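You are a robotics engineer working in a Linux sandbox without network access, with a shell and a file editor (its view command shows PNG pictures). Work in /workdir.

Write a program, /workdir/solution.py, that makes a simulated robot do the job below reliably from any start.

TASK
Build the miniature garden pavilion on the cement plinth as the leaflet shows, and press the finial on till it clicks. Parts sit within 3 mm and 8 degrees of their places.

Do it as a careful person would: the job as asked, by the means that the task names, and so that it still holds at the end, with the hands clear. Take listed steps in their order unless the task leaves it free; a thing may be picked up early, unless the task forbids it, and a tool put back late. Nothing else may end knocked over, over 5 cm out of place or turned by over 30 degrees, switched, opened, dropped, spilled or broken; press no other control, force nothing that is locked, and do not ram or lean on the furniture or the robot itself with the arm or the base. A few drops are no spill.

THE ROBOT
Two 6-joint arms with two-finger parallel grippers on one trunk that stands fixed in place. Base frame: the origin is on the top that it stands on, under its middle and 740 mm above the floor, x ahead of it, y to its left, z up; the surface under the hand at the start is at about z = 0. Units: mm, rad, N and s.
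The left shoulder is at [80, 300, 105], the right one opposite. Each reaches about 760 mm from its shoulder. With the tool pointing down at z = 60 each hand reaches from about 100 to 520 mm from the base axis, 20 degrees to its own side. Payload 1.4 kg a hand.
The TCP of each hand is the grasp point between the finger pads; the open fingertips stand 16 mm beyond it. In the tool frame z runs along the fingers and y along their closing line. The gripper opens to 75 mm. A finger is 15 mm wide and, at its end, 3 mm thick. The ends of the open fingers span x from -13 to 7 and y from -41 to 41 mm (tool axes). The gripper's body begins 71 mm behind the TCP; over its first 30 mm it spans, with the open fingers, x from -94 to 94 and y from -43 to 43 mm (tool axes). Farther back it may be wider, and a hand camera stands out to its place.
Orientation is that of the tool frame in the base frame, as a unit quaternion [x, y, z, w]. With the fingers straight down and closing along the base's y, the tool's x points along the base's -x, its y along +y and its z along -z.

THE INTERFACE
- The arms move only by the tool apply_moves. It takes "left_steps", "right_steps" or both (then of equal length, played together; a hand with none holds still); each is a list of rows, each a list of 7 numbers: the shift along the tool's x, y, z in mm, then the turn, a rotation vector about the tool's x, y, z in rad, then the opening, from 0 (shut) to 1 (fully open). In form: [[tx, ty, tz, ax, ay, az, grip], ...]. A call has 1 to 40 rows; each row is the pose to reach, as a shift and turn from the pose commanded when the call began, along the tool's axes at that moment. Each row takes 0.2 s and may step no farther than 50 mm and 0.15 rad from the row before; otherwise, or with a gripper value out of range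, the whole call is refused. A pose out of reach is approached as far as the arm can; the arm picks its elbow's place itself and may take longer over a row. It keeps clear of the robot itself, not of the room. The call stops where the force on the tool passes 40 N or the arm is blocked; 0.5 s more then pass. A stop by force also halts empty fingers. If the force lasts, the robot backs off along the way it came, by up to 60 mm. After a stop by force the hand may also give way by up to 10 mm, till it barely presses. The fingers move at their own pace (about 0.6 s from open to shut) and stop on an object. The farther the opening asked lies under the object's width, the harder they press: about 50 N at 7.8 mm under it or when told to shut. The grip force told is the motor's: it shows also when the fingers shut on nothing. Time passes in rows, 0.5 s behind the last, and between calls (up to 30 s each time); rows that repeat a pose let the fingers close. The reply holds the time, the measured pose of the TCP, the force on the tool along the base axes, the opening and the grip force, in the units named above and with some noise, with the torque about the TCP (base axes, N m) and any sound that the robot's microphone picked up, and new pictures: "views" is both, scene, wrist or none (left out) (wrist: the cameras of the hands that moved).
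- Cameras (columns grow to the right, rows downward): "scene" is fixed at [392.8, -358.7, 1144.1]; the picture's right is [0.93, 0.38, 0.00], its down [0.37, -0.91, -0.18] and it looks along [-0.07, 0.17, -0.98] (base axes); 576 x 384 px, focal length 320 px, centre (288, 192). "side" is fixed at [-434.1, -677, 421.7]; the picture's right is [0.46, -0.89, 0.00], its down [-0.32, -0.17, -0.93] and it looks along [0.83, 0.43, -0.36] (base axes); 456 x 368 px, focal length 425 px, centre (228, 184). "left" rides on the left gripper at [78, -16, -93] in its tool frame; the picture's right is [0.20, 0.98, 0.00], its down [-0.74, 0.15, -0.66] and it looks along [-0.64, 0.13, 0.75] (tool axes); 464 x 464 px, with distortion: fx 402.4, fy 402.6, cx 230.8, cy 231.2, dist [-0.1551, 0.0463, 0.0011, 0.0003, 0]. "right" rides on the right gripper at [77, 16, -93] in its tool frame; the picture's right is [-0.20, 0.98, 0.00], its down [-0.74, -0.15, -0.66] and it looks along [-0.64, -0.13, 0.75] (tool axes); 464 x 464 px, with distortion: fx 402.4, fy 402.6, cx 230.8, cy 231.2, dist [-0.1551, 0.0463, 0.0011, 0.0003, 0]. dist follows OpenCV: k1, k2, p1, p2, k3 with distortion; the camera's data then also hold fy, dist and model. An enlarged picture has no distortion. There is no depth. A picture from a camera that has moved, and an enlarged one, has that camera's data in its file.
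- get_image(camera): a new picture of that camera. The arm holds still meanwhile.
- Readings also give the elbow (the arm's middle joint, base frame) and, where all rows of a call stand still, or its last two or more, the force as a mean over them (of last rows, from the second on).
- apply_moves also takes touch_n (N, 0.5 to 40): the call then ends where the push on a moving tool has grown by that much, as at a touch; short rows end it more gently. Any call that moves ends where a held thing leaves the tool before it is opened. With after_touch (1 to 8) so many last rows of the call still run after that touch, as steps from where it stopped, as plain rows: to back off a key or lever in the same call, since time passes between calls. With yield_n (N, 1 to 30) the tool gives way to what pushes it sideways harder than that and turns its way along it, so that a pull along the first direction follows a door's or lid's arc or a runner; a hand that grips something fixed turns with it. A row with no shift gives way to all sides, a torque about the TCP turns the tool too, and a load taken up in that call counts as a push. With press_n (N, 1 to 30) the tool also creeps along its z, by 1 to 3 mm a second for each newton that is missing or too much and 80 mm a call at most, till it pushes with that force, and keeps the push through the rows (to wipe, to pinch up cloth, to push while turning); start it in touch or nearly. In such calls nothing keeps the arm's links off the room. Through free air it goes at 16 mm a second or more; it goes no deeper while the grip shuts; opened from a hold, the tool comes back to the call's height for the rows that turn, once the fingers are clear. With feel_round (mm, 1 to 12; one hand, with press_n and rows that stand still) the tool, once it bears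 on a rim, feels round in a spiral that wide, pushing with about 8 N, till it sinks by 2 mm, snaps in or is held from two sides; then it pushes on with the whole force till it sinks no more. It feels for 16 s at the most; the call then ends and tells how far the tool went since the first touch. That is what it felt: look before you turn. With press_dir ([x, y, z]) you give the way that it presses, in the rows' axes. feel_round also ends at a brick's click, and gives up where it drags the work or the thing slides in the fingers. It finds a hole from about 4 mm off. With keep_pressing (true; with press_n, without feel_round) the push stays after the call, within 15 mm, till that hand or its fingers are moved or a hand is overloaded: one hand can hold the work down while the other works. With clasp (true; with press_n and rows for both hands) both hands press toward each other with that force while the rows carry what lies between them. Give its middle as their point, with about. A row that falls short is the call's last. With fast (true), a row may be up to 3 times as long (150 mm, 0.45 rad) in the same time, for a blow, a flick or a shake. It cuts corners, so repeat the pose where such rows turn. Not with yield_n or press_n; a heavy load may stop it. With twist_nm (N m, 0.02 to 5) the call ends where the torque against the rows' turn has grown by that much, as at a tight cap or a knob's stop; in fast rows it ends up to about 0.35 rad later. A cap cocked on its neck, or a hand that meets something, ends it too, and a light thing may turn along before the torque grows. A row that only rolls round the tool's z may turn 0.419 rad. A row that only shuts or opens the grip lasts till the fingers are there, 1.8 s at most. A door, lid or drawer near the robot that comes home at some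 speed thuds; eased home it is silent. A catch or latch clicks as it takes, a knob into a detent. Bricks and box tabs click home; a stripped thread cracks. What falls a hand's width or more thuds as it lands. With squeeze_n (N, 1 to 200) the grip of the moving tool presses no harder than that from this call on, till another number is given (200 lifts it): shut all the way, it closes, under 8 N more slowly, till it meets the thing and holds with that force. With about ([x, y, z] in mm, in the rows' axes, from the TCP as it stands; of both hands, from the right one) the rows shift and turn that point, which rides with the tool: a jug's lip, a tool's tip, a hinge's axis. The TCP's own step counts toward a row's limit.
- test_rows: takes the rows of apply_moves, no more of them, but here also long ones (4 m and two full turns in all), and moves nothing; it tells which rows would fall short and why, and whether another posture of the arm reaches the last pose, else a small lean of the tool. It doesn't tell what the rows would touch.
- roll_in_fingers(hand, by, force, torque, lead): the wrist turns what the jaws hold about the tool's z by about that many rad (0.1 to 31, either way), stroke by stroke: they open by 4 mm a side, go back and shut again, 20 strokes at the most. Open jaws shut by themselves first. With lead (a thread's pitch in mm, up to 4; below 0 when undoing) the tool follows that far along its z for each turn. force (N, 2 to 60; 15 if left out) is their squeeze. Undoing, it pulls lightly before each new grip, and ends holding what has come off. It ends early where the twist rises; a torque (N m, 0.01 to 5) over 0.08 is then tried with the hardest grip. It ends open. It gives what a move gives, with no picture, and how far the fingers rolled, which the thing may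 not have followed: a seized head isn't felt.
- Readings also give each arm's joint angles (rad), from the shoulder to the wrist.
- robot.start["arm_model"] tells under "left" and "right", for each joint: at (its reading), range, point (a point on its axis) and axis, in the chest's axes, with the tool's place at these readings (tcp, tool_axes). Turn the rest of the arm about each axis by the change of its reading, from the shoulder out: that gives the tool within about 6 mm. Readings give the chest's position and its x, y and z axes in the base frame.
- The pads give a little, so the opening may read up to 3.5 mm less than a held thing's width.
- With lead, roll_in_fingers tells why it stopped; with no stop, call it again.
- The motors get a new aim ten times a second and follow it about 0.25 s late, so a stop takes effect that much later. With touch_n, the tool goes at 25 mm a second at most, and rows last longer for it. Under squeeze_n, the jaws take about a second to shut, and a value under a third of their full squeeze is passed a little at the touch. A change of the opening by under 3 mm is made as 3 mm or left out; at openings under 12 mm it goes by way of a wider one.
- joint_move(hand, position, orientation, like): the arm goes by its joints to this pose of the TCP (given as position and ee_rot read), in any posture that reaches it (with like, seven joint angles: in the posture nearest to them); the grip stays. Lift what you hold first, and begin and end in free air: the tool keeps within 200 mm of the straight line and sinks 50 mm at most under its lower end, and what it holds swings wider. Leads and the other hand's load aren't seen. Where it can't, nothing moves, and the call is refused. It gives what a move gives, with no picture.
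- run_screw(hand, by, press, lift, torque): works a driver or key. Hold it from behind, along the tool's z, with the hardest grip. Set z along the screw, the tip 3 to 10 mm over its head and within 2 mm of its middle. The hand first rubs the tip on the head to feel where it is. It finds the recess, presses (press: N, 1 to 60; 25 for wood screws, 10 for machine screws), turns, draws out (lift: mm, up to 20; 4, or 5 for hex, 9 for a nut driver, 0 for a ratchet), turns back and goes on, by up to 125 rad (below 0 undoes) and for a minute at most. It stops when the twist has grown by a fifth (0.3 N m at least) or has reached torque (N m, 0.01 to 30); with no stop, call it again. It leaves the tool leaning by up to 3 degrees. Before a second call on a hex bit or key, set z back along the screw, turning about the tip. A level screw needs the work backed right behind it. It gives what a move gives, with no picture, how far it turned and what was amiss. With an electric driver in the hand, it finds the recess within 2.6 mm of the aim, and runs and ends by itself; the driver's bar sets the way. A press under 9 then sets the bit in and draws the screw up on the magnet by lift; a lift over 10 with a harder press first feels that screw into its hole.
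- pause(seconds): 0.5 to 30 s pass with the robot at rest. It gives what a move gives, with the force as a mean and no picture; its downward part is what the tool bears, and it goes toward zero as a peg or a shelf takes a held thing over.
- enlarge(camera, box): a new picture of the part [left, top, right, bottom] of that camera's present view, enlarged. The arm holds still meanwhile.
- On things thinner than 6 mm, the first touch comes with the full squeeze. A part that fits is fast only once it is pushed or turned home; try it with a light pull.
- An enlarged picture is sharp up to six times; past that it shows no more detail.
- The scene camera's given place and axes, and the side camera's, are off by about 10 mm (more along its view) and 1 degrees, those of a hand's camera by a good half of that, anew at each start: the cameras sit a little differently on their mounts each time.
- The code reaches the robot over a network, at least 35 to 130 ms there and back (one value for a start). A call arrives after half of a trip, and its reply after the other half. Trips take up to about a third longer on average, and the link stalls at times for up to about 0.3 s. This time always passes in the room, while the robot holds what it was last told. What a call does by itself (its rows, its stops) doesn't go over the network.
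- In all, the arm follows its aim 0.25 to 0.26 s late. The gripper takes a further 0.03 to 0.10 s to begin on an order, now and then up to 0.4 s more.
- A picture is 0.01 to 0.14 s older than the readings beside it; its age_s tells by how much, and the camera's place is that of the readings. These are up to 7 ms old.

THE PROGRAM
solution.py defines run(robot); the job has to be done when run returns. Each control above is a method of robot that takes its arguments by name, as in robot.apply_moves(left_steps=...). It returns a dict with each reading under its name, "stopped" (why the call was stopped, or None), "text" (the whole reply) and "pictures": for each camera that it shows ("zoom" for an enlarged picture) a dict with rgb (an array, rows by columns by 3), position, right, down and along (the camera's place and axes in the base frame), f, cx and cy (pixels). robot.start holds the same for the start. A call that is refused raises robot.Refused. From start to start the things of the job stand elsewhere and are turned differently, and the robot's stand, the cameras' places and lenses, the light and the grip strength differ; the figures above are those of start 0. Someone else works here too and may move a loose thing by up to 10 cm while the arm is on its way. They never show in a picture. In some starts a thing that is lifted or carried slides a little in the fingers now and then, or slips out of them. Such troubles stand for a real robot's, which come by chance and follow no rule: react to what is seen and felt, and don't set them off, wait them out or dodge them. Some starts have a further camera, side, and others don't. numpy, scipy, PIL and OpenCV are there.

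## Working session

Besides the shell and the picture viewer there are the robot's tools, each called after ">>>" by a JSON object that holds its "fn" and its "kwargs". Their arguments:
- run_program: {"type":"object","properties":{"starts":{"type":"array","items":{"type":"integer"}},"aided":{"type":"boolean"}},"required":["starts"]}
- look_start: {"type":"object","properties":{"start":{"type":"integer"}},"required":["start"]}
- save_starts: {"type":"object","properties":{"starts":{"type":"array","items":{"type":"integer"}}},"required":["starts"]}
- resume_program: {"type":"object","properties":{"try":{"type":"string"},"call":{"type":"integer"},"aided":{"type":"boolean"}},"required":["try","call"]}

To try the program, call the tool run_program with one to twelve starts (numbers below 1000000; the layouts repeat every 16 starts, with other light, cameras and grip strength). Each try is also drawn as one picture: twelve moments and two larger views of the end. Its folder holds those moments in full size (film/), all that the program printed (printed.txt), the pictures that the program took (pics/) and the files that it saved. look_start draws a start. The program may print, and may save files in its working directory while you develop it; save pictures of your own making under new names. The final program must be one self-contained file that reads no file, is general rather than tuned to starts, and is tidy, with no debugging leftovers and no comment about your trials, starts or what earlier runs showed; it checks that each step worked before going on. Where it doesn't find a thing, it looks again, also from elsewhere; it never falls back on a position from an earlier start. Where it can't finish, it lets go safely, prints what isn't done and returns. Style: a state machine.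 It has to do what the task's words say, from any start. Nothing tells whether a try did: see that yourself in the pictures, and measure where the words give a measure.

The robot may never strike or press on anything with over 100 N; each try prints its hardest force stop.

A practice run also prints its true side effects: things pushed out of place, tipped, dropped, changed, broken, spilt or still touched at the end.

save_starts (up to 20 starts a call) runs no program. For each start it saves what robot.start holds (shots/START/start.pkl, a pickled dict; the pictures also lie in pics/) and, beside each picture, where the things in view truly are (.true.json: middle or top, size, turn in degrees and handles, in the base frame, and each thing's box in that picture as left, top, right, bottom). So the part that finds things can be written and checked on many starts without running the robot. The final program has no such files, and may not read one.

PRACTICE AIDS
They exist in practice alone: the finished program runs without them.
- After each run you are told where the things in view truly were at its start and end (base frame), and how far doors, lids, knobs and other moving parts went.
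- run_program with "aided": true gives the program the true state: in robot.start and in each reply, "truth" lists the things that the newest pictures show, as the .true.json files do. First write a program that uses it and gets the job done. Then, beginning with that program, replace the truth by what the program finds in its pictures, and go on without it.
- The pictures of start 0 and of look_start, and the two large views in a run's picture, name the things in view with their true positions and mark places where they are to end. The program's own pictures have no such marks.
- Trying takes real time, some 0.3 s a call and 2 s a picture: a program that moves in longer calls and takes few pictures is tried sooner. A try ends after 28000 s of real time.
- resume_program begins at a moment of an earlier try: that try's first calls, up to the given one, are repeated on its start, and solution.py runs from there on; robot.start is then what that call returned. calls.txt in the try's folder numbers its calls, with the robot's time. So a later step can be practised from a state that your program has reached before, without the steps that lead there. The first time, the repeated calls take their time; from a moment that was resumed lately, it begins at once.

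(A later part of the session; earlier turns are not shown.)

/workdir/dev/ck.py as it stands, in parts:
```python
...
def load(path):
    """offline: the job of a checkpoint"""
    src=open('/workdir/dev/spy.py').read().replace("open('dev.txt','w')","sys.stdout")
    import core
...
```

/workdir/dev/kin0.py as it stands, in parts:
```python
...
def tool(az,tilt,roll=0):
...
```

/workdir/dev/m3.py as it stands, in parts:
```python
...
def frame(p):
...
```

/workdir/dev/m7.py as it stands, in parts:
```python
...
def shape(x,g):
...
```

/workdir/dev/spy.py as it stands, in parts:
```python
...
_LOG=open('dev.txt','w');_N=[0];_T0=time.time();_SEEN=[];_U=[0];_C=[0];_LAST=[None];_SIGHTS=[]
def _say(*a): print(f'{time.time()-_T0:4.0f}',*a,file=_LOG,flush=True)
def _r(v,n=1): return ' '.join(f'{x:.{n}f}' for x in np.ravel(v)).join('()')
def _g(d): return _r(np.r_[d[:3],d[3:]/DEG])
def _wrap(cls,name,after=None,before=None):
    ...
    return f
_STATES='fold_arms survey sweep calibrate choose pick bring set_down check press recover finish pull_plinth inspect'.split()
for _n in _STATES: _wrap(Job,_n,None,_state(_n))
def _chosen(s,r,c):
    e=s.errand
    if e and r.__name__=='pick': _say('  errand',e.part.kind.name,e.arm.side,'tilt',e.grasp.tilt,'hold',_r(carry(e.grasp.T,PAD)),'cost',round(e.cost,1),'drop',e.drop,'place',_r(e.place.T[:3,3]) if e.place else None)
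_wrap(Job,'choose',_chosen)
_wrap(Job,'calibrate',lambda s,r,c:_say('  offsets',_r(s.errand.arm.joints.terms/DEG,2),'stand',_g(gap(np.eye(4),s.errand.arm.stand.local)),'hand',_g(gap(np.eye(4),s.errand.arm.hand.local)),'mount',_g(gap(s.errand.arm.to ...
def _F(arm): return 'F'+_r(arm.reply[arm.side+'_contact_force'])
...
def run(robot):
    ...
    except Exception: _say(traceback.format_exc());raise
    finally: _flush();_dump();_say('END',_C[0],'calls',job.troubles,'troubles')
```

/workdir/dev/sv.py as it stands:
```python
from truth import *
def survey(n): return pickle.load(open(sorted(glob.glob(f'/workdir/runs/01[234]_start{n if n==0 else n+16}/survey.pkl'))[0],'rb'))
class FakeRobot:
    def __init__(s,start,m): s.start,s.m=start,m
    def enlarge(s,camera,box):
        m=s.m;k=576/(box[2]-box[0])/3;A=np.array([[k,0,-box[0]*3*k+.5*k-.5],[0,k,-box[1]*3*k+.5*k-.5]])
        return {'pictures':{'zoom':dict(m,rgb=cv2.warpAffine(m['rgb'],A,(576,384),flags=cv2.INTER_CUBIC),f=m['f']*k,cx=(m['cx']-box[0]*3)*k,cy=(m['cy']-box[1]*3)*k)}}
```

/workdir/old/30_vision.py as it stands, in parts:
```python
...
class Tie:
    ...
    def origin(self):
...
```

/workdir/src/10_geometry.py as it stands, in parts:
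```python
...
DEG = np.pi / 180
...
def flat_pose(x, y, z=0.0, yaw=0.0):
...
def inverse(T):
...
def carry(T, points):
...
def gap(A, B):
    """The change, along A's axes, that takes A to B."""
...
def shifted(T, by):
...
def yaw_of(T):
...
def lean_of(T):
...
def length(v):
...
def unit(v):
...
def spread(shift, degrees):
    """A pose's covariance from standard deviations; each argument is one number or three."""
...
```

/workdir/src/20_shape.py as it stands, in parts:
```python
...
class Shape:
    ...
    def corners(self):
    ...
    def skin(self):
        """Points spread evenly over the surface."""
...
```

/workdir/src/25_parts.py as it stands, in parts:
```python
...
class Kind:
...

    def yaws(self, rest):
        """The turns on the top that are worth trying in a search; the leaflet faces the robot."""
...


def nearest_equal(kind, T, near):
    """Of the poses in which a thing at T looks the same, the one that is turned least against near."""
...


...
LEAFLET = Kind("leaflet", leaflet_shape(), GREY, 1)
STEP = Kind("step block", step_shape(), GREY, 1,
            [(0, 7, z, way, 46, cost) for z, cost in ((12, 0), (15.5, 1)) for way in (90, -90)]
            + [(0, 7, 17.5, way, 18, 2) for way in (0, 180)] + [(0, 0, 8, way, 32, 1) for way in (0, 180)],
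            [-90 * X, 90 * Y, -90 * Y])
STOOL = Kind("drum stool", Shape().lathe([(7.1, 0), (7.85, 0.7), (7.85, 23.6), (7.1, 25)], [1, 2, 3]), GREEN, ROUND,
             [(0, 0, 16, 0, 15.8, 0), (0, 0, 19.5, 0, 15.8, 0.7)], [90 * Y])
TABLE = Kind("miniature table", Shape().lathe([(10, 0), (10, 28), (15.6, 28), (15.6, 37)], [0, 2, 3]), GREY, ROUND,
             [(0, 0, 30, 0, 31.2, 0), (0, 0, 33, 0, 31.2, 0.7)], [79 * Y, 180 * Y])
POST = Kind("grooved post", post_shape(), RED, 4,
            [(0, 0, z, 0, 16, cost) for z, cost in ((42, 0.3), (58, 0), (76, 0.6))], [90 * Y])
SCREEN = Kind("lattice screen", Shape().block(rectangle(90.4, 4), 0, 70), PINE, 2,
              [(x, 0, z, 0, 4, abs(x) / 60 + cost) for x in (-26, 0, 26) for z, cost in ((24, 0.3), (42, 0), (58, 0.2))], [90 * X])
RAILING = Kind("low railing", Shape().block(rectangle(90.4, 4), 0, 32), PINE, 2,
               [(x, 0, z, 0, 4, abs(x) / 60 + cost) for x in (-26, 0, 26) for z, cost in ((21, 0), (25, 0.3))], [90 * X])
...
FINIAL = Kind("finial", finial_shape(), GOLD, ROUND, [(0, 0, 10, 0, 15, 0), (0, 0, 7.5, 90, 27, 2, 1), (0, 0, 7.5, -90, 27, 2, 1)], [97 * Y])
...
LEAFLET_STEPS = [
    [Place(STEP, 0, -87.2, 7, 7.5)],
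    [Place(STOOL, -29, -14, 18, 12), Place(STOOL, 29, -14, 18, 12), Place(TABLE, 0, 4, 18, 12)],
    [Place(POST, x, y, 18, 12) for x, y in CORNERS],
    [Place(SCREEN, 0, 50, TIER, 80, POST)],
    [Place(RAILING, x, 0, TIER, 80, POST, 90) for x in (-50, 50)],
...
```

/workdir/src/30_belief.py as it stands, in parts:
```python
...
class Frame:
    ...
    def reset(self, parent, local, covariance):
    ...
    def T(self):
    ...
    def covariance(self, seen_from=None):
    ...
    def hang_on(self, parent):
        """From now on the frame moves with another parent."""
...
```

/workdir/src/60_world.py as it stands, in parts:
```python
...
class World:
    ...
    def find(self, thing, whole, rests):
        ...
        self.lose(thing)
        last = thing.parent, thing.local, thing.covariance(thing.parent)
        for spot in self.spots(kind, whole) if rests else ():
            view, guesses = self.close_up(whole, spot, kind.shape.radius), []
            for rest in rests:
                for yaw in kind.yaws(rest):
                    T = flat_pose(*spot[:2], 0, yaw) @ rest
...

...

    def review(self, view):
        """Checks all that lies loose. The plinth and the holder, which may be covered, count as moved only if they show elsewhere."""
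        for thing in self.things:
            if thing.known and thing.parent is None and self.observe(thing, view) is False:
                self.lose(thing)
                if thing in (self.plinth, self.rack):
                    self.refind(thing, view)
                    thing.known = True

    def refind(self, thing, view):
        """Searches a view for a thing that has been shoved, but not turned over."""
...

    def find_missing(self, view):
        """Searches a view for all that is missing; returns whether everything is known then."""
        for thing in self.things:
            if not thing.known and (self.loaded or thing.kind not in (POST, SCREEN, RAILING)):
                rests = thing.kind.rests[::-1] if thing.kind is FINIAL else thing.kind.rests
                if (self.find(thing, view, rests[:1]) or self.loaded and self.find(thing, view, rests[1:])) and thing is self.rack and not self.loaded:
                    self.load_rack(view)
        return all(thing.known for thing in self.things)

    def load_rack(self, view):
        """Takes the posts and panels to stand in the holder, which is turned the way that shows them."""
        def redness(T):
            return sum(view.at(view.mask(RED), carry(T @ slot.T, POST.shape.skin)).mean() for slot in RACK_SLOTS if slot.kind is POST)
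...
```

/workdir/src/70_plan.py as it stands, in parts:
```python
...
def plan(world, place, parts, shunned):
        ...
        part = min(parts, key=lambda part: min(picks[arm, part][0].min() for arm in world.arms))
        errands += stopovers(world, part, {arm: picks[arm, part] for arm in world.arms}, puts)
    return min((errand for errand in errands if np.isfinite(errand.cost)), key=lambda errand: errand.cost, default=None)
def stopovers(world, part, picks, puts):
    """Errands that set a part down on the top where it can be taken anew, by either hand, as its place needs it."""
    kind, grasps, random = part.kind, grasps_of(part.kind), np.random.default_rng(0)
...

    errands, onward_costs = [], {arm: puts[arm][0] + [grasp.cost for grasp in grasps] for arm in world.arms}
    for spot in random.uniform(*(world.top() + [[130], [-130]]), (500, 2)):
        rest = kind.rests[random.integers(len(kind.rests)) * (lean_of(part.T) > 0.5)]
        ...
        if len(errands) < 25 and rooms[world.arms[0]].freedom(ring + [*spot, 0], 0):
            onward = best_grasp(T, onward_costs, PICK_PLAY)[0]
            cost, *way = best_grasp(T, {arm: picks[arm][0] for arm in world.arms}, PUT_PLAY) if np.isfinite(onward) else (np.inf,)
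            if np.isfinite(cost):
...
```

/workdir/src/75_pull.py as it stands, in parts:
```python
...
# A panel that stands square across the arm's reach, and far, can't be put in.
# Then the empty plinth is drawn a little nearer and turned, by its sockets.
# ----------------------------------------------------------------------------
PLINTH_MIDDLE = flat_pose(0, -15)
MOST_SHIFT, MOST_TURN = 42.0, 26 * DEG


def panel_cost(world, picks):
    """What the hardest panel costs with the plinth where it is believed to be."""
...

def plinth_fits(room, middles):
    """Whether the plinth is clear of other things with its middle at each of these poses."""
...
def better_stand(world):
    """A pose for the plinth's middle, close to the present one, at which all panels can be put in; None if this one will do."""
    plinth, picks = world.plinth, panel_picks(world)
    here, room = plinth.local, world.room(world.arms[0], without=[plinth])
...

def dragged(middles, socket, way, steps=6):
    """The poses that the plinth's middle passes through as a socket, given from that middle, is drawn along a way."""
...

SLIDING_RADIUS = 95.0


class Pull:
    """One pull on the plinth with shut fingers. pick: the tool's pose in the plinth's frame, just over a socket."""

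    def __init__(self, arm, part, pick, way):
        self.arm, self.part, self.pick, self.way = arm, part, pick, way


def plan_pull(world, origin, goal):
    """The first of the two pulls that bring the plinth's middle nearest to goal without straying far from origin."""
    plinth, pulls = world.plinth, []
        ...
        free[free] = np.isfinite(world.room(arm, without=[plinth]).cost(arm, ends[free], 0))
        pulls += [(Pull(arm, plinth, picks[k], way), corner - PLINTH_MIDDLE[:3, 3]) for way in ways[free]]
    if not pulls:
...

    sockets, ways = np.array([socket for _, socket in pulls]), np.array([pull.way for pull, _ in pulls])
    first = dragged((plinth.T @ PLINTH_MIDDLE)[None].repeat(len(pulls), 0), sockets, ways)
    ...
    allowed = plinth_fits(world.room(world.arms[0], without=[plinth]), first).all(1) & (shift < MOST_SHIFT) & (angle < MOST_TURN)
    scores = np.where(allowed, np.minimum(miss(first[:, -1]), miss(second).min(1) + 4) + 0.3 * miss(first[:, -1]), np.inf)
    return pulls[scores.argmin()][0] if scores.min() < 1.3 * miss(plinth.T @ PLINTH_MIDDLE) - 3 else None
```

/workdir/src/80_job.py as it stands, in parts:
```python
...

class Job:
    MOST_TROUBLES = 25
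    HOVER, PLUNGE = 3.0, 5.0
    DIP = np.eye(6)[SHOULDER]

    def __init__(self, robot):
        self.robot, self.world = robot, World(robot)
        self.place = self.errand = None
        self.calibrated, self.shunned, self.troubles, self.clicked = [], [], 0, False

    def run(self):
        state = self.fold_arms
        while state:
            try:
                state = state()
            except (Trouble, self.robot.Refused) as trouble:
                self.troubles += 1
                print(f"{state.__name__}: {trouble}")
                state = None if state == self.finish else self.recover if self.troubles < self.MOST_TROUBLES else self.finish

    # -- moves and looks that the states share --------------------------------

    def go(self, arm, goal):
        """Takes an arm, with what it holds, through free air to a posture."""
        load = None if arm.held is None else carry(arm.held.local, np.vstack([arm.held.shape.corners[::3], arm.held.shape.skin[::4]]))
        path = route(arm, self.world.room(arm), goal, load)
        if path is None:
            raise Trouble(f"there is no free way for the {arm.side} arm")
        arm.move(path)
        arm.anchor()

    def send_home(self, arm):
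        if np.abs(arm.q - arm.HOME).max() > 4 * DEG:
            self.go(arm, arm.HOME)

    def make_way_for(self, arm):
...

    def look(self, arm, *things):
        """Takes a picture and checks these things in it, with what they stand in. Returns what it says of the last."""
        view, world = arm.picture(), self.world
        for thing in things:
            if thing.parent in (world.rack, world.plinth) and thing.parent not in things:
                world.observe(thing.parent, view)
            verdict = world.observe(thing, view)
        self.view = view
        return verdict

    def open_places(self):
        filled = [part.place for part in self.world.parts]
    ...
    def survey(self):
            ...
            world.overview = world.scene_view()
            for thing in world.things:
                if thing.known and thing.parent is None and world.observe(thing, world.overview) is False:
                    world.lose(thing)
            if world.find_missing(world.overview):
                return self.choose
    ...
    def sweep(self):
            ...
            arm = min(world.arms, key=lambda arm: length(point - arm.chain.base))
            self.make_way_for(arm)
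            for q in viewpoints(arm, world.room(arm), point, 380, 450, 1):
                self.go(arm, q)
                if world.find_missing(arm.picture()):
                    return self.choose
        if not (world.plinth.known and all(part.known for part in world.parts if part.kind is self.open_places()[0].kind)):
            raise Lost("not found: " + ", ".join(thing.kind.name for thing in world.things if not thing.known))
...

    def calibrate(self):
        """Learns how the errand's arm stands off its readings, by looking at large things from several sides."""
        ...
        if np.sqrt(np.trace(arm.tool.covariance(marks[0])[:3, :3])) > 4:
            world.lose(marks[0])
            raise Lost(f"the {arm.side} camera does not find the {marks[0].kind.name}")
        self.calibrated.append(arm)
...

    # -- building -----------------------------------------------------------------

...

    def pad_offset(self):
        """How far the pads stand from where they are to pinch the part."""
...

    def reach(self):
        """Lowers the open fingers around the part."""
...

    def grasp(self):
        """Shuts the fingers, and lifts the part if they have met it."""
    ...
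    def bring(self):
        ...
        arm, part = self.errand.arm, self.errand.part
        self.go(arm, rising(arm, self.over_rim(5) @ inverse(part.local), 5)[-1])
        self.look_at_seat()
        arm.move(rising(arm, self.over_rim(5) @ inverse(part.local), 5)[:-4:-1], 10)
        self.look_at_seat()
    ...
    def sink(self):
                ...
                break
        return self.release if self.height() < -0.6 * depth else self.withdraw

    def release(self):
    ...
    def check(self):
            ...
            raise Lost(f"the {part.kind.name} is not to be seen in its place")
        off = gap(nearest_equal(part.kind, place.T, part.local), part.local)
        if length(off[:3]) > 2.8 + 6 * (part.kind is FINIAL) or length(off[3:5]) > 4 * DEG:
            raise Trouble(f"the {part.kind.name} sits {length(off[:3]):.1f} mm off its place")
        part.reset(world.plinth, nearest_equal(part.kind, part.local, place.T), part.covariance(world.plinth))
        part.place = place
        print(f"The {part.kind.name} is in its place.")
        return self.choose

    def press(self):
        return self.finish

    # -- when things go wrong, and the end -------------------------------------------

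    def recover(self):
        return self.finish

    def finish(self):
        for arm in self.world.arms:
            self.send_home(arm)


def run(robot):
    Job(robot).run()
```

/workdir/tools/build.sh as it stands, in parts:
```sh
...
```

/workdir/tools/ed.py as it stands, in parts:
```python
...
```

```bash
cd /workdir && PYTHONPATH=tools python3 - <<'EOF'
from ed import *
between('25','    def yaws(self, rest):','def nearest_equal','''    def yaws(self, rest, last):
        """The turns on the top that are worth trying in a search, around the last one; the leaflet faces the robot."""
        middle, half = (-90 * DEG, 45) if self is LEAFLET else (last, 180 / self.turns if lean_of(rest) < 0.1 else 180)
        return middle + np.arange(-half, half + 1, 15 if self.shape.radius < 60 else 7.5) * DEG


''')
sub('60','''        last = thing.parent, thing.local, thing.covariance(thing.parent)
''','''        last, last_yaw = (thing.parent, thing.local, thing.covariance(thing.parent)), yaw_of(thing.T)
''')
sub('60','kind.yaws(rest):','kind.yaws(rest, last_yaw):')
between('60','    def review(self, view):','    def find_missing','''    def review(self, view):
        """Checks all that lies loose. The plinth and the holder, which may be covered, count as moved only if they show elsewhere."""
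        for thing in self.things:
            if thing.known and thing.parent is None and self.observe(thing, view) is False:
                self.lose(thing)
                if thing in (self.plinth, self.rack):
                    self.find(thing, view, thing.kind.rests)
                    thing.known = True

''')
between('60','    def find_missing','    def load_rack','''    def find_missing(self, view):
        """Searches a view for all that is missing, first in the slot that it was last seen in; returns whether everything is known then."""
        for thing in self.things:
            if not thing.known and thing.parent is not None:
                thing.known = bool(self.observe(thing, view))
            if not thing.known and (self.loaded or thing.kind not in (POST, SCREEN, RAILING)):
                rests = thing.kind.rests[::-1] if thing.kind is FINIAL else thing.kind.rests
                if (self.find(thing, view, rests[:1]) or self.loaded and self.find(thing, view, rests[1:])) and thing is self.rack and not self.loaded:
                    self.load_rack(view)
        return all(thing.known for thing in self.things)

''')
# --- plan
sub('70','''        errands += stopovers(world, part, {arm: picks[arm, part] for arm in world.arms}, puts)''',
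'''        errands += stopovers(world, part, {arm: picks[arm, part] for arm in world.arms}, puts)''')
sub('70','''    """Errands that set a part down on the top where it can be taken anew, by either hand, as its place needs it."""''',
'''    """Errands that set a part down on the top where it can be taken anew, by either hand, as puts need it."""''')
sub('70','''            onward = best_grasp(T, onward_costs, PICK_PLAY)[0]
''','''            onward = best_grasp(T, onward_costs, PICK_PLAY)[0] if puts else 0
''')
sub('70','for grasp in grasps] for arm in world.arms}\n    for spot','for grasp in grasps] for arm in puts}\n    for spot')
# --- pull
sub('75','''MOST_SHIFT, MOST_TURN = 42.0, 26 * DEG
''','''MOST_SHIFT, MOST_TURN = 42.0, 26 * DEG
SLIDING_RADIUS = 95.0
''')
sub('75','''SLIDING_RADIUS = 95.0


class Pull''','''class Pull''')
# --- job
between('80','class Job:','    def send_home','''class Job:
    MOST_TRIES = 14
    HOVER, PLUNGE = 3.0, 5.0
    DIP = np.eye(6)[SHOULDER]

    def __init__(self, robot):
        self.robot, self.world = robot, World(robot)
        self.place = self.errand = self.origin = self.stand = None
        self.calibrated, self.shunned, self.tries, self.plinth_set = [], [], 0, False

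    def run(self):
        state = self.fold_arms
        while state:
            try:
                state = state()
            except (Trouble, self.robot.Refused) as trouble:
                print(f"{state.__name__}: {trouble}")
                self.tries += 1
                state = self.recover if self.tries < self.MOST_TRIES + 4 else self.report

    # -- moves and looks that the states share --------------------------------

    def load(self, arm):
        """Points on what an arm holds, in its tool's frame."""
        return arm.held and carry(arm.held.local, np.vstack([arm.held.shape.corners[::3], arm.held.shape.skin[::4]]))

    def go(self, arm, goal):
        """Takes an arm, with what it holds, through free air to a posture."""
        path = route(arm, self.world.room(arm), goal, self.load(arm)) if np.isfinite(goal).all() else None
        if path is None:
            raise Trouble(f"there is no free way for the {arm.side} arm")
        arm.move(path)
        arm.anchor()

''')
between('80','    def look(self, arm','    def open_places','''    def look(self, arm, *things):
        """Takes a picture and checks these things in it, after what they stand in. Returns what it says of the last."""
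        world = self.world
        self.view = arm.picture()
        supports = [support for support in (world.rack, world.plinth) if any(thing.parent is support for thing in things)]
        self.seen = {thing: world.observe(thing, self.view) for thing in dict.fromkeys(supports + list(things))}
        return self.seen[things[-1]]

''')
sub('80','''            for thing in world.things:
                if thing.known and thing.parent is None and world.observe(thing, world.overview) is False:
                    world.lose(thing)
''','''            world.review(world.overview)
''')
between('80','        if not (world.plinth.known and all(','    def calibrate','''        print("Not found:", ", ".join(thing.kind.name for thing in world.things if not thing.known))
        self.tries += 3
        return self.choose

''')
sub('80','''            world.lose(marks[0])
            raise Lost(f"the {arm.side} camera''','''            raise Lost(f"the {arm.side} camera''')
between('80','    # -- building ---','    def pad_offset','''    # -- setting the plinth ---------------------------------------------------------

    def judge_plinth(self):
        """Plans the next pull, as long as the plinth stands where a panel could not be put in."""
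        world = self.world
        if self.origin is None:
            self.origin, self.stand = world.plinth.T @ PLINTH_MIDDLE, better_stand(world)
        self.errand = None if self.stand is None or self.tries > self.MOST_TRIES - 5 else plan_pull(world, self.origin, self.stand)
        if self.errand is None:
            self.plinth_set, self.tries = True, 0
            return self.choose
        return self.hook if self.errand.arm in self.calibrated else self.calibrate

    def hook(self):
        """Brings the shut fingers over a socket of the plinth."""
        arm, plinth, pick = self.errand.arm, self.errand.part, self.errand.pick
        self.make_way_for(arm)
        arm.grip(0)
        self.go(arm, rising(arm, plinth.T @ pick, 4)[-1])
        if self.look(arm, plinth) is False:
            raise Lost("the plinth is not where it was")
        arm.move(rising(arm, plinth.T @ pick, 4)[::-1], 8, 3)
        self.line_up()
        return self.pull

    def pull(self):
        """Dips the fingertips into the socket and draws the plinth along."""
        arm, plinth, way = self.errand.arm, self.errand.part, self.errand.way
        arm.move(arm.solve(shifted(plinth.T @ self.errand.pick, -Z * np.array([[4], [7], [10]]))), 3, 3)
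        start, far = arm.tool.T, length(way) + PULL_PLAY
        for along in np.minimum(np.arange(6, far + 24, 6), far):
            if arm.strive(arm.solve(shifted(start, unit(way) * along))):
                break
        arm.relax()
        middle = dragged(plinth.T @ PLINTH_MIDDLE, self.errand.socket, way)[-1]
        self.world.lay(plinth, middle @ inverse(PLINTH_MIDDLE), 3 + length(way) / 5, 2 + length(way) / 10)
        self.rise(arm, 12)
        if not self.look(arm, plinth):
            raise Lost("the plinth is not where it was drawn to")
        return self.choose

    # -- taking a part ----------------------------------------------------------------

    def choose(self):
        """Plans the next errand."""
        world, places = self.world, self.open_places()
        self.errand, self.tries = None, self.tries + 1
        if not places or self.tries > self.MOST_TRIES:
            return self.put_away
        parts = [part for part in world.parts if part.kind in [place.kind for place in places] and part.known and not part.place]
        if not (parts and world.plinth.known and world.loaded):
            return self.survey
        if not self.plinth_set:
            return self.judge_plinth
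        if self.place not in places:
            self.place, self.shunned = hardest_first(world, places), []
        parts = [part for part in parts if world.held(part)] or [part for part in parts if part.kind is self.place.kind]
        if not parts:
            return self.survey
        self.errand = plan(world, self.place, parts, self.shunned)
        if self.errand is None:
            raise Trouble(f"neither hand can bring the {self.place.kind.name} to its place")
        if self.errand.arm.held:
            return self.bring if self.errand.place else self.set_down
        return self.pick if self.errand.arm in self.calibrated else self.calibrate

    def pick(self):
        """Brings the open hand over the part and makes sure that it is still there."""
        errand, world = self.errand, self.world
        arm, part = errand.arm, errand.part
        self.make_way_for(arm)
        arm.grip(min(errand.grasp.width + PICK_PLAY, FULL_GAP))
        planned = part.T
        self.go(arm, rising(arm, planned @ errand.pick, part.sunk + 4)[-1])
        seen = self.look(arm, part)
        if part.parent is None and (not seen or part.kind in (STEP, FINIAL)):
            seen = world.find(part, self.view, [min(part.kind.rests, key=lambda rest: abs(lean_of(rest) - lean_of(planned)))])
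        if not seen:
            if self.seen.get(part.parent, True):
                world.lose(part)
            raise Lost(f"the {part.kind.name} is not where it was")
        found = nearest_equal(part.kind, part.T, planned)
        errand.pick = inverse(part.T) @ found @ errand.pick
        moved = gap(planned @ errand.grasp.T, found @ errand.grasp.T)
        return self.choose if length(moved[:3]) > 12 or length(moved[3:]) > 12 * DEG else self.reach

''')
between('80','    def reach(self):','    def grasp(self):','''    def line_up(self):
        """Looks and corrects till the fingers stand where they are to."""
        arm, part = self.errand.arm, self.errand.part
        for attempt in range(8):
            if self.look(arm, part) is False:
                raise Lost(f"the {part.kind.name} is not at the fingers")
            if (np.abs(self.pad_offset()) < np.r_[1.2, 1.4, 1.2, np.ones(3) * DEG] * (1 + attempt / 6)).all():
                return
            arm.run_up(arm.solve(part.T @ self.errand.pick))
        raise Trouble(f"the fingers do not come to the {part.kind.name}")

    def reach(self):
        """Lowers the open fingers around the part."""
        arm, part, pick = self.errand.arm, self.errand.part, self.errand.pick
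        arm.move(rising(arm, part.T @ pick, part.sunk + 4)[:-4:-1], 10)
        if self.look(arm, part) is False:
            raise Lost(f"the {part.kind.name} is not under the fingers")
        arm.move(rising(arm, shifted(part.T @ pick, Z), part.sunk + 4)[-4::-1], 7, 4)
        self.line_up()
        return self.grasp

''')
sub('80','''        self.go(arm, rising(arm, self.over_rim(5) @ inverse(part.local), 5)[-1])
        self.look_at_seat()
''','''        self.make_way_for(arm)
        self.go(arm, rising(arm, self.over_rim(5) @ inverse(part.local), 5)[-1])
        self.look_at_seat()
        if self.seen[self.world.plinth] is False and not any(self.seen[thing] for thing in self.seen if thing is not part):
            raise Lost("the plinth is not where it was")
''')
sub('80','''        return self.release if self.height() < -0.6 * depth else self.withdraw
''','''        if self.height() > -0.6 * depth:
            return self.withdraw
        return self.press if part.kind is FINIAL else self.release

    def press(self):
        """Presses the finial down ever harder, without letting it stray, till it clicks."""
        arm, point = self.errand.arm, self.errand.part.middle
        arm.relax()
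        start, aim, arm.heard = arm.q, arm.aim, ""
        J = arm.chain.jacobian(start + arm.joints.offsets, point)
        for force in range(3, 50, 3):
            stopped = arm.play([aim + arm.lean(point, -force * Z)] * 3)
            if stopped or arm.heard or length(arm.reply[arm.side + "_contact_force"]) > 34:
                break
            aim = aim - 0.7 * np.linalg.solve(J, J @ (arm.q - start) * [1, 1, 0, 1, 1, 1])
        return self.release
''')
between('80','''        off = gap(nearest_equal(part.kind, place.T, part.local), part.local)''',None,'''        off = gap(nearest_equal(part.kind, place.T, part.local), part.local)
        if length(off[:3]) > 2.8 or length(off[3:5]) > 4 * DEG:
            raise Trouble(f"the {part.kind.name} sits {length(off[:3]):.1f} mm off its place")
        if part.kind is FINIAL and arm.heard.rfind("snap") <= arm.heard.rfind("pop"):
            raise Trouble("the finial has not clicked on")
        part.reset(world.plinth, nearest_equal(part.kind, part.local, place.T), part.covariance(world.plinth))
        part.place, self.tries = place, 0
        print(f"The {part.kind.name} is in its place.")
        return self.choose

    # -- when things go wrong, and the end -------------------------------------------

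    def recover(self):
        """Lifts the hand clear, with its part if it still holds it, so that the work can be planned anew."""
        world, errand, self.errand = self.world, self.errand, None
        if errand:
            arm, part = errand.arm, errand.part
            arm.relax()
            if arm.held:
                arm.grip(0)
                if arm.gap < errand.grasp.width / 2:
                    part.hang_on(None)
                    world.lose(part)
                    arm.held = None
            elif arm.gap < errand.grasp.width + PUT_PLAY and part is not world.plinth:
                arm.grip(min(errand.grasp.width + PUT_PLAY, FULL_GAP))
            column = arm.solve(shifted(arm.tool.T, Z * np.arange(0, 130, 5)[:, None]))
            column = column[np.isfinite(column).all(1)]
            self.rise(arm, 5 * np.isinf(world.room(arm).cost(arm, column, arm.opening, self.load(arm))).sum() + 1)
            arm.anchor()
            self.shunned.append((arm, errand.grasp))
        return self.survey if self.tries < self.MOST_TRIES else self.put_away

    def put_away(self):
        """Sets down what a hand still holds, and folds the arms away."""
        world = self.world
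        for arm in world.arms:
            if arm.held:
                options = stopovers(world, arm.held, {each: pick_costs(world, each, arm.held) for each in world.arms}, {})
                self.errand = min(options, key=lambda errand: errand.cost, default=None)
                if self.errand:
                    return self.set_down
        for arm in world.arms:
            self.send_home(arm)
        return self.report

    def report(self):
        filled = [part.place for part in self.world.parts]
        missing = [place.kind.name for step in LEAFLET_STEPS for place in step if place not in filled]
        print("Not put in place: " + ", ".join(missing) if missing else "The pavilion is built, and the finial has clicked on.")


def run(robot):
    Job(robot).run()
''')
sub('75','''SLIDING_RADIUS = 95.0
''','''SLIDING_RADIUS, PULL_PLAY = 95.0, 5.0
''')
between('75','class Pull:','def plan_pull','''class Pull:
    """One pull on the plinth with shut fingers. pick: the tool's pose in the plinth's frame, just over the socket."""
    grasp = None

    def __init__(self, arm, part, pick, socket, way):
        self.arm, self.part, self.pick, self.socket, self.way = arm, part, pick, socket, way


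''')
sub('75','''[(Pull(arm, plinth, picks[k], way), corner - PLINTH_MIDDLE[:3, 3]) for way in ways[free]]''','''[Pull(arm, plinth, picks[k], corner - PLINTH_MIDDLE[:3, 3], way) for way in ways[free]]''')
sub('75','''np.array([socket for _, socket in pulls]), np.array([pull.way for pull, _ in pulls])''','''np.array([pull.socket for pull in pulls]), np.array([pull.way for pull in pulls])''')
sub('75','pulls[scores.argmin()][0] if','pulls[scores.argmin()] if')
sub('80','''            elif arm.gap < errand.grasp.width + PUT_PLAY and part is not world.plinth:''','''            elif errand.grasp and arm.gap < errand.grasp.width + PUT_PLAY:''')
sub('80','''            self.shunned.append((arm, errand.grasp))
''','''            self.shunned += [(arm, errand.grasp)] * bool(errand.grasp)
''')
# spy
sub('dev/spy.py',"_STATES='fold_arms survey sweep calibrate choose pick bring set_down check press recover finish pull_plinth inspect'.split()","_STATES='fold_arms survey sweep calibrate choose pick bring set_down check press recover put_away report hook pull judge_plinth'.split()")
sub('dev/spy.py',"if e and r.__name__=='pick':","if e and r.__name__ in('pick','bring','set_down'):")
sub('dev/spy.py',"job.troubles,'troubles')","job.tries,'tries')")
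sub('dev/spy.py',"_wrap(Job,'calibrate',lambda","""def _jp(s,r,c):
    e=s.errand;_say('  plinth',_g(gap(s.origin,s.world.plinth.T@PLINTH_MIDDLE)),'goal',s.stand is not None and _g(gap(s.origin,s.stand)),e and (e.arm.side,_r(e.socket),_r(e.way@s.origin[:3,:3]),round(lean_of(e.pick)/DEG)))
_wrap(Job,'judge_plinth',_jp)
_wrap(Arm,'strive',lambda a,r,c,g:_say('     strive',_r(a.tool_at(g)[:3,3]-a.tool.T[:3,3]),_F(a)))
_print=print
def print(*a,**k):
    _print(*a,**k)
    if not k: _say('>>',*a)
_wrap(Job,'calibrate',lambda""")
EOF
sed -i 's/^def _say(\*a): print(/def _say(*a): __import__("builtins").print(/' dev/spy.py
tools/build.sh dev/spy.py && cd dev && cat > t_pull.py <<'EOF'
from t_plan import *
for n in map(int,sys.argv[1:]):
    t0=time.time();w=world(n);o=w.plinth.T@PLINTH_MIDDLE;g=better_stand(w)
    f=lambda T:(gap(o,T)*[1,1,1,1,1,1/DEG])[[0,1,5]].round()
    print(n,None if g is None else f(g),round(panel_cost(w,panel_picks(w)),1),f'{time.time()-t0:.0f}s')
    while g is not None:
        p=plan_pull(w,o,g)
        if p is None: print('   end',round(panel_cost(w,panel_picks(w)),1));break
        m=dragged(w.plinth.T@PLINTH_MIDDLE,p.socket,p.way)[-1];w.plinth.local=m@inverse(PLINTH_MIDDLE)
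        print('  ',p.arm.side,p.socket,p.way.round(),round(lean_of(p.pick)/DEG),f(m))
EOF
python3 t_pull.py 0 10 11 14 1 2 3 4 5 6 7 8 9 12 13 15
```

```text
0 [  1. -15. -23.] inf 17s
   right [50. 65. 34.] [-19. -46.   0.] 160 [ 28. -11. -14.]
   right [ 50. -35.  34.] [-14.  33.   0.] 160 [  1. -14. -24.]
   end 11.0
10 None inf 10s
11 [-15.  -4. -15.] inf 15s
   right [ 50. -35.  34.] [-33. -14.   0.] 160 [-26.  -9.  -9.]
   right [-50.  65.  34.] [22.  9.  0.] 160 [-14.  -2. -16.]
   end 11.5
14 [-15.  -3. -23.] inf 18s
   right [ 50. -35.  34.] [-35. -35.   0.] 160 [-30. -21. -13.]
   right [-50.  65.  34.] [25. 25.  0.] 160 [-15.  -3. -24.]
   end 10.9
1 None 11.1 4s
2 None 9.8 4s
3 None 10.1 4s
4 None 10.8 4s
5 None 10.3 4s
6 None 10.9 4s
7 None 11.1 4s
8 [ 15.   3. -23.] inf 18s
   right [50. 65. 34.] [-46.  19.   0.] 160 [ 30.  -9. -14.]
   right [-50. -35.  34.] [ 25. -25.   0.] 160 [  9.   9. -23.]
   right [ 50. -35.  34.] [-8.  8.  0.] 160 [ 17.  -0. -23.]
   end 10.8
9 None 10.1 4s
12 None 11.9 4s
13 None 10.8 4s
15 None 9.9 4s
```

```bash
cd /workdir && PYTHONPATH=tools python3 - <<'EOF'
from ed import *
between('75','def panel_cost','def plinth_fits','''def panel_costs(world, middles):
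    """What the hardest panel would cost with the plinth's middle at each of these poses, once the posts stand in it."""
    plinth, here, costs = world.plinth, world.plinth.local, []
    used = [part for part in world.parts if part.known and part.kind in (STEP, STOOL, TABLE, POST)]
    posts, panels = LEAFLET_STEPS[2], LEAFLET_STEPS[3] + LEAFLET_STEPS[4]
    for part in used:
        part.known = False
    picks = {(arm, kind): np.min([pick_costs(world, arm, part)[0] for part in world.parts if part.kind is kind], 0)
             for arm in world.arms for kind in (SCREEN, RAILING)}
    for middle in middles:
        plinth.local = middle @ inverse(PLINTH_MIDDLE)
        costs.append(max(min(np.min(picks[arm, place.kind] + put_costs(world, arm, place, posts)[0]) for arm in world.arms) for place in panels))
    plinth.local = here
    for part in used:
        part.known = True
    return np.array(costs)


''')
between('75','    plinth, picks = world.plinth, panel_picks(world)','def dragged','''    here, room = world.plinth.T @ PLINTH_MIDDLE, world.room(world.arms[0], without=[world.plinth])
    cost = panel_costs(world, [here])[0]
    if cost < 14:
        return None
    inward = unit(min((arm.chain.base - here[:3, 3] for arm in world.arms), key=length) * [1, 1, 0])
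    moves = np.array([(shift, degrees) for shift in (15, 34) for degrees in (-23, -15, 0, 15, 23)])
    middles = shifted(here @ flat_pose(0, 0, 0, moves[:, 1] * DEG), inward * moves[:, :1])
    costs = np.where(plinth_fits(room, middles), panel_costs(world, middles) + np.abs(moves) @ [1 / 40, 1 / 20], np.inf)
    return middles[costs.argmin()] if costs.min() < cost - 3 else None


''')
EOF
cd dev && sed -i 's/panel_cost(w,panel_picks(w))/panel_costs(w,[w.plinth.T@PLINTH_MIDDLE])[0]/g' t_pull.py && python3 t_pull.py 0 10 11 14 8 12
```

```text
0 [  3. -34. -23.] inf 17s
   right [50. 65. 34.] [-35. -35.   0.] 160 [ 15. -25. -15.]
   right [ 50. -35.  34.] [-17.  17.   0.] 160 [  1. -36. -21.]
   end 10.2
10 None inf 17s
11 [-15.  -4. -15.] inf 17s
   right [ 50. -35.  34.] [-33. -14.   0.] 160 [-26.  -9.  -9.]
   right [-50.  65.  34.] [22.  9.  0.] 160 [-14.  -2. -16.]
   end 8.2
14 [-15.  -3. -15.] inf 18s
   right [ 50. -35.  34.] [-33. -14.   0.] 160 [-29.  -3.  -8.]
   right [-50.  65.  34.] [22.  9.  0.] 160 [-15.  -1. -15.]
   end 8.1
8 None 11.6 3s
12 None 8.0 4s
```

```bash
cd /workdir/dev && cat > t_p10.py <<'EOF'
from t_plan import *
w=world(10);here=w.plinth.T@PLINTH_MIDDLE;room=w.room(w.arms[0],without=[w.plinth])
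print(here[:3,3],yaw_of(here)/DEG,[(t.kind.name,t.middle.round()) for t in w.things if t.known and length(t.middle-here[:3,3])<330])
inward = unit(min((arm.chain.base - here[:3, 3] for arm in w.arms), key=length) * [1, 1, 0])
moves = np.array([(shift, degrees) for shift in (0,15, 34) for degrees in (-23, -15, 0, 15, 23)])
middles = shifted(here @ flat_pose(0, 0, 0, moves[:, 1] * DEG), inward * moves[:, :1])
print(plinth_fits(room,middles).reshape(3,5));print(panel_costs(w,middles).reshape(3,5).round(1))
EOF
python3 t_p10.py; ls ../shots/10 ../shots/10/pics 2>/dev/null | head
```

```text
[495. 204.   0.] 179.0 [('plinth', array([495., 204.,  15.])), ('large roof', array([466., -31.,  32.])), ('beam frame', array([369., 429.,   6.])), ('step block', array([286., 204.,  10.])), ('miniature table', array([368., 269.,  18.])), ('finial', array([310.,  75.,   7.])), ('drum stool', array([210., 125.,  12.]))]
[[ True  True  True  True False]
 [ True  True  True False False]
 [ True  True False False False]]
[[ inf  inf  inf 10.7  8.7]
 [ inf  inf  inf  9.1  8.4]
 [ inf  inf  inf  8.5  8.2]]
../shots/10:
pics
start.pkl

../shots/10/pics:
000_left.json
000_left.png
000_left.true.json
000_right.json
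000_right.png
```

```bash
cd /workdir && PYTHONPATH=tools python3 - <<'EOF'
from ed import *
sub('75','part.known and part.kind in (STEP, STOOL, TABLE, POST)]','part.known and part.kind is POST]')
sub('75','for shift in (15, 34) for degrees in (-23, -15, 0, 15, 23)]','for shift in (0, 17, 34) for degrees in (-23, -16, 0, 16, 23)]')
sub('75','Then the empty plinth is drawn a little nearer and turned, by its sockets.','Then the plinth is drawn a little nearer and turned, by its empty sockets.')
sub('80','        if not self.plinth_set:\n','        if places[0].kind is POST and not self.plinth_set:\n')
EOF
cd dev && python3 - <<'EOF'
s=open('t_pull.py').read()
s=s.replace("w=world(n);","w=world(n);[(c.reset(w.plinth,pl.T,spread(1,1)),setattr(c,'place',pl)) for st in LEAFLET_STEPS[:2] for pl in st for c in [p for p in w.parts if p.kind is pl.kind and p.known and not p.place][:1]];")
open('t_pull.py','w').write(s)
EOF
python3 t_pull.py 0 10 11 14; cd .. && tools/build.sh dev/spy.py
```

```text
< truncated: earlier output is in /tmp/bash_jobs.1000/e039d1fa7edf/stdout >
 [-11.  -5.   0.] 160 [ 14. -37.  15.]
   left [ 50. -35.  34.] [11.  5.  0.] 160 [  4. -40.  13.]
   left [50. 65. 34.] [-12.   0.   0.] 160 [ 12. -38.   9.]
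   left [50. 65. 34.] [12.  0.  0.] 160 [  4. -40.  12.]
   left [ 50. -35.  34.] [-11.  -5.   0.] 160 [ 14. -37.  15.]
   left [ 50. -35.  34.] [11.  5.  0.] 160 [  4. -40.  13.]
   left [50. 65. 34.] [-12.   0.   0.] 160 [ 12. -38.   9.]
   left [50. 65. 34.] [12.  0.  0.] 160 [  4. -40.  12.]
   left [ 50. -35.  34.] [-11.  -5.   0.] 160 [ 14. -37.  15.]
   left [ 50. -35.  34.] [11.  5.  0.] 160 [  4. -40.  13.]
   left [ 50. -35.  34.] [-11.  -5.   0.] 160 [ 14. -37.  15.]
   left [ 50. -35.  34.] [11.  5.  0.] 160 [  4. -40.  13.]
   left [ 50. -35.  34.] [-11.  -5.   0.] 160 [ 14. -37.  15.]
   left [ 50. -35.  34.] [11.  5.  0.] 160 [  4. -40.  13.]
   left [ 50. -35.  34.] [-11.  -5.   0.] 160 [ 14. -37.  15.]
   left [ 50. -35.  34.] [11.  5.  0.] 160 [  4. -40.  13.]
   left [ 50. -35.  34.] [-11.  -5.   0.] 160 [ 14. -37.  15.]
   left [ 50. -35.  34.] [11.  5.  0.] 160 [  4. -40.  13.]
   left [ 50. -35.  34.] [-11.  -5.   0.] 160 [ 14. -37.  15.]
   left [ 50. -35.  34.] [11.  5.  0.] 160 [  4. -40.  13.]
   left [ 50. -35.  34.] [-11.  -5.   0.] 160 [ 14. -37.  15.]
   left [ 50. -35.  34.] [11.  5.  0.] 160 [  4. -40.  13.]
   left [ 50. -35.  34.] [-11.  -5.   0.] 160 [ 14. -37.  15.]
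   left [ 50. -35.  34.] [11.  5.  0.] 160 [  4. -40.  13.]
   left [-50.  65.  34.] [-11.  -5.   0.] 160 [ 12. -39.   9.]
   left [-50.  65.  34.] [11.  5.  0.] 160 [  4. -40.  13.]
   left [-50.  65.  34.] [-11.  -5.   0.] 160 [ 12. -39.   9.]
   left [-50.  65.  34.] [11.  5.  0.] 160 [  4. -40.  13.]
   left [50. 65. 34.] [-12.   0.   0.] 160 [ 12. -38.   9.]
   left [50. 65. 34.] [12.  0.  0.] 160 [  4. -40.  13.]
   left [50. 65. 34.] [-12.   0.   0.] 160 [ 12. -38.   9.]
   left [50. 65. 34.] [12.  0.  0.] 160 [  4. -40.  13.]
   left [50. 65. 34.] [-12.   0.   0.] 160 [ 12. -38.   9.]
   left [50. 65. 34.] [12.  0.  0.] 160 [  4. -40.  13.]
   left [50. 65. 34.] [-12.   0.   0.] 160 [ 12. -38.   9.]
   left [50. 65. 34.] [12.  0.  0.] 160 [  4. -40.  13.]
   left [50. 65. 34.] [-12.   0.   0.] 160 [ 12. -38.   9.]
   left [50. 65. 34.] [12.  0.  0.] 160 [  4. -40.  13.]
   left [50. 65. 34.] [-12.   0.   0.] 160 [ 12. -38.   9.]
   left [50. 65. 34.] [12.  0.  0.] 160 [  4. -40.  13.]
   left [50. 65. 34.] [-12.   0.   0.] 160 [ 12. -38.   9.]
   left [50. 65. 34.] [12.  0.  0.] 160 [  4. -40.  13.]
   left [50. 65. 34.] [-12.   0.   0.] 160 [ 12. -38.   9.]
   left [-50.  65.  34.] [11.  5.  0.] 160 [  4. -39.  13.]
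   left [50. 65. 34.] [-12.   0.   0.] 160 [ 12. -37.   9.]
   left [50. 65. 34.] [12.  0.  0.] 160 [  4. -39.  13.]
   left [50. 65. 34.] [-12.   0.   0.] 160 [ 12. -37.   9.]
   left [50. 65. 34.] [12.  0.  0.] 160 [  4. -39.  13.]
   left [50. 65. 34.] [-12.   0.   0.] 160 [ 12. -37.   9.]
   left [-50.  65.  34.] [11.  5.  0.] 160 [  4. -38.  13.]
   left [50. 65. 34.] [-12.   0.   0.] 160 [ 12. -36.   9.]
   left [-50.  65.  34.] [8. 8. 0.] 160 [  7. -41.  13.]
   left [50. 65. 34.] [-12.   0.   0.] 160 [ 15. -39.  10.]
   left [-50.  65.  34.] [11.  5.  0.] 160 [  7. -40.  13.]
   left [50. 65. 34.] [-12.   0.   0.] 160 [ 14. -38.  10.]
   left [50. 65. 34.] [12.  0.  0.] 160 [  7. -40.  13.]
   left [50. 65. 34.] [-12.   0.   0.] 160 [ 14. -38.  10.]
   left [50. 65. 34.] [12.  0.  0.] 160 [  7. -40.  13.]
   left [50. 65. 34.] [-12.   0.   0.] 160 [ 14. -38.  10.]
   left [50. 65. 34.] [12.  0.  0.] 160 [  6. -40.  13.]
   left [50. 65. 34.] [-12.   0.   0.] 160 [ 14. -38.  10.]
   left [50. 65. 34.] [12.  0.  0.] 160 [  6. -40.  13.]
   left [50. 65. 34.] [-12.   0.   0.] 160 [ 14. -38.  10.]
   left [50. 65. 34.] [12.  0.  0.] 160 [  6. -40.  13.]
   left [50. 65. 34.] [-12.   0.   0.] 160 [ 14. -38.  10.]
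   left [50. 65. 34.] [12.  0.  0.] 160 [  6. -40.  13.]
   left [50. 65. 34.] [-12.   0.   0.] 160 [ 14. -38.  10.]
   left [50. 65. 34.] 
Still running in the background as job /tmp/bash_jobs.1000/e039d1fa7edf (pid 5104).
```

```bash
kill -- -$(cat /tmp/bash_jobs.1000/e039d1fa7edf/pid); cd /workdir && head -c 700 /tmp/bash_jobs.1000/e039d1fa7edf/stdout; PYTHONPATH=tools python3 - <<'EOF'
from ed import *
between('75','    here, room = world.plinth.T @ PLINTH_MIDDLE','    inward =','''    here, room = world.plinth.T @ PLINTH_MIDDLE, world.room(world.arms[0], without=[world.plinth])
''')
sub('75','''    """A pose for the plinth's middle, close to the present one, at which all panels can be put in; None if this one will do."""''',
'''    """The pose for the plinth's middle, close to the present one, at which the panels are easiest to put in."""''')
sub('75','''np.abs(moves) @ [1 / 40, 1 / 20], np.inf)
    return middles[costs.argmin()] if costs.min() < cost - 3 else None''','''np.abs(moves) @ [1 / 25, 1 / 25], np.inf)
    return middles[costs.argmin()] if np.isfinite(costs.min()) else here''')
sub('75','''    scores = np.where(allowed, np.minimum(miss(first[:, -1]), miss(second).min(1) + 4) + 0.3 * miss(first[:, -1]), np.inf)
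    return pulls[scores.argmin()] if scores.min() < 1.3 * miss(plinth.T @ PLINTH_MIDDLE) - 3 else None''',
'''    scores = np.where(allowed, np.minimum(miss(first[:, -1]), miss(second).min(1) + 4) + 0.3 * miss(first[:, -1]), np.inf)
    return pulls[scores.argmin()] if scores.min() < 1.3 * miss(plinth.T @ PLINTH_MIDDLE) - 10 else None''')
between('80','''        world = self.world
        if self.origin is None:''','''        if self.errand is None:
            self.plinth_set''','''        world, here = self.world, self.world.plinth.T @ PLINTH_MIDDLE
        if self.tries < self.MOST_TRIES - 5 and panel_costs(world, [here])[0] > (14 if self.origin is None else 10.5):
            if self.origin is None:
                self.origin, self.stand = here, better_stand(world)
            self.errand = plan_pull(world, self.origin, self.stand)
''')
sub('dev/spy.py',"e=s.errand;_say('  plinth'","e=s.errand\n    if s.origin is not None: _say('  plinth'")
EOF
cd dev && sed -i 's/while g is not None:/for _ in range(5):/; s/p=plan_pull(w,o,g)/p=plan_pull(w,o,g) if panel_costs(w,[w.plinth.T@PLINTH_MIDDLE])[0]>10.5 else None/' t_pull.py && python3 t_pull.py 0 10 11 14; cd .. && tools/build.sh dev/spy.py
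```

```text
0 [  3. -34. -23.] inf 24s
   right [50. 65. 34.] [-35. -35.   0.] 160 [ 15. -25. -15.]
   right [ 50. -35.  34.] [-17.  17.   0.] 160 [  1. -36. -21.]
   end 10.2
10 [ 0.  0. 23.] inf 24s
   left [-50. -35.  34.] [-33.  14.   0.] 160 [28. -6.  9.]
   left [50. 65. 34.] [22.  9.  0.] 160 [ 12. -19.  13.]
   left [-50.  65.  34.] [11.  5.  0.] 160 [  3. -20.  16.]
   left [-50.  65.  34.] [8. 8. 0.] 160 [ -2. -24.  20.]
   left [50. 65. 34.] [-24.   0.   0.] 160 [ 13. -21.  13.]
   left [50. 65. 34.] [11.  5.  0.] 160 [  5. -27.  16.]
   left [-50.  65.  34.] [8. 8. 0.] 160 [ -0. -31.  19.]
   left [50. 65. 34.] [-12.   0.   0.] 160 [  7. -29.  16.]
   left [-50.  65.  34.] [8. 8. 0.] 160 [  0 [  3. -34. -23.] inf 24s
   right [50. 65. 34.] [-35. -35.   0.] 160 [ 15. -25. -15.]
   right [ 50. -35.  34.] [-17.  17.   0.] 160 [  1. -36. -21.]
   end 10.2
10 [ 0.  0. 23.] inf 24s
   left [-50. -35.  34.] [-33.  14.   0.] 160 [28. -6.  9.]
   end 10.2
11 [  0.   0. -23.] inf 30s
   right [50. 65. 34.] [ 35. -35.   0.] 160 [ 22. -18. -15.]
   end 10.5
14 [  0.   0. -23.] inf 28s
   right [50. 65. 34.] [ 46. -19.   0.] 160 [ 29. -10. -14.]
   right [-50. -35.  34.] [-33.  14.   0.] 160 [ -0.   0. -21.]
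   end 8.0
```

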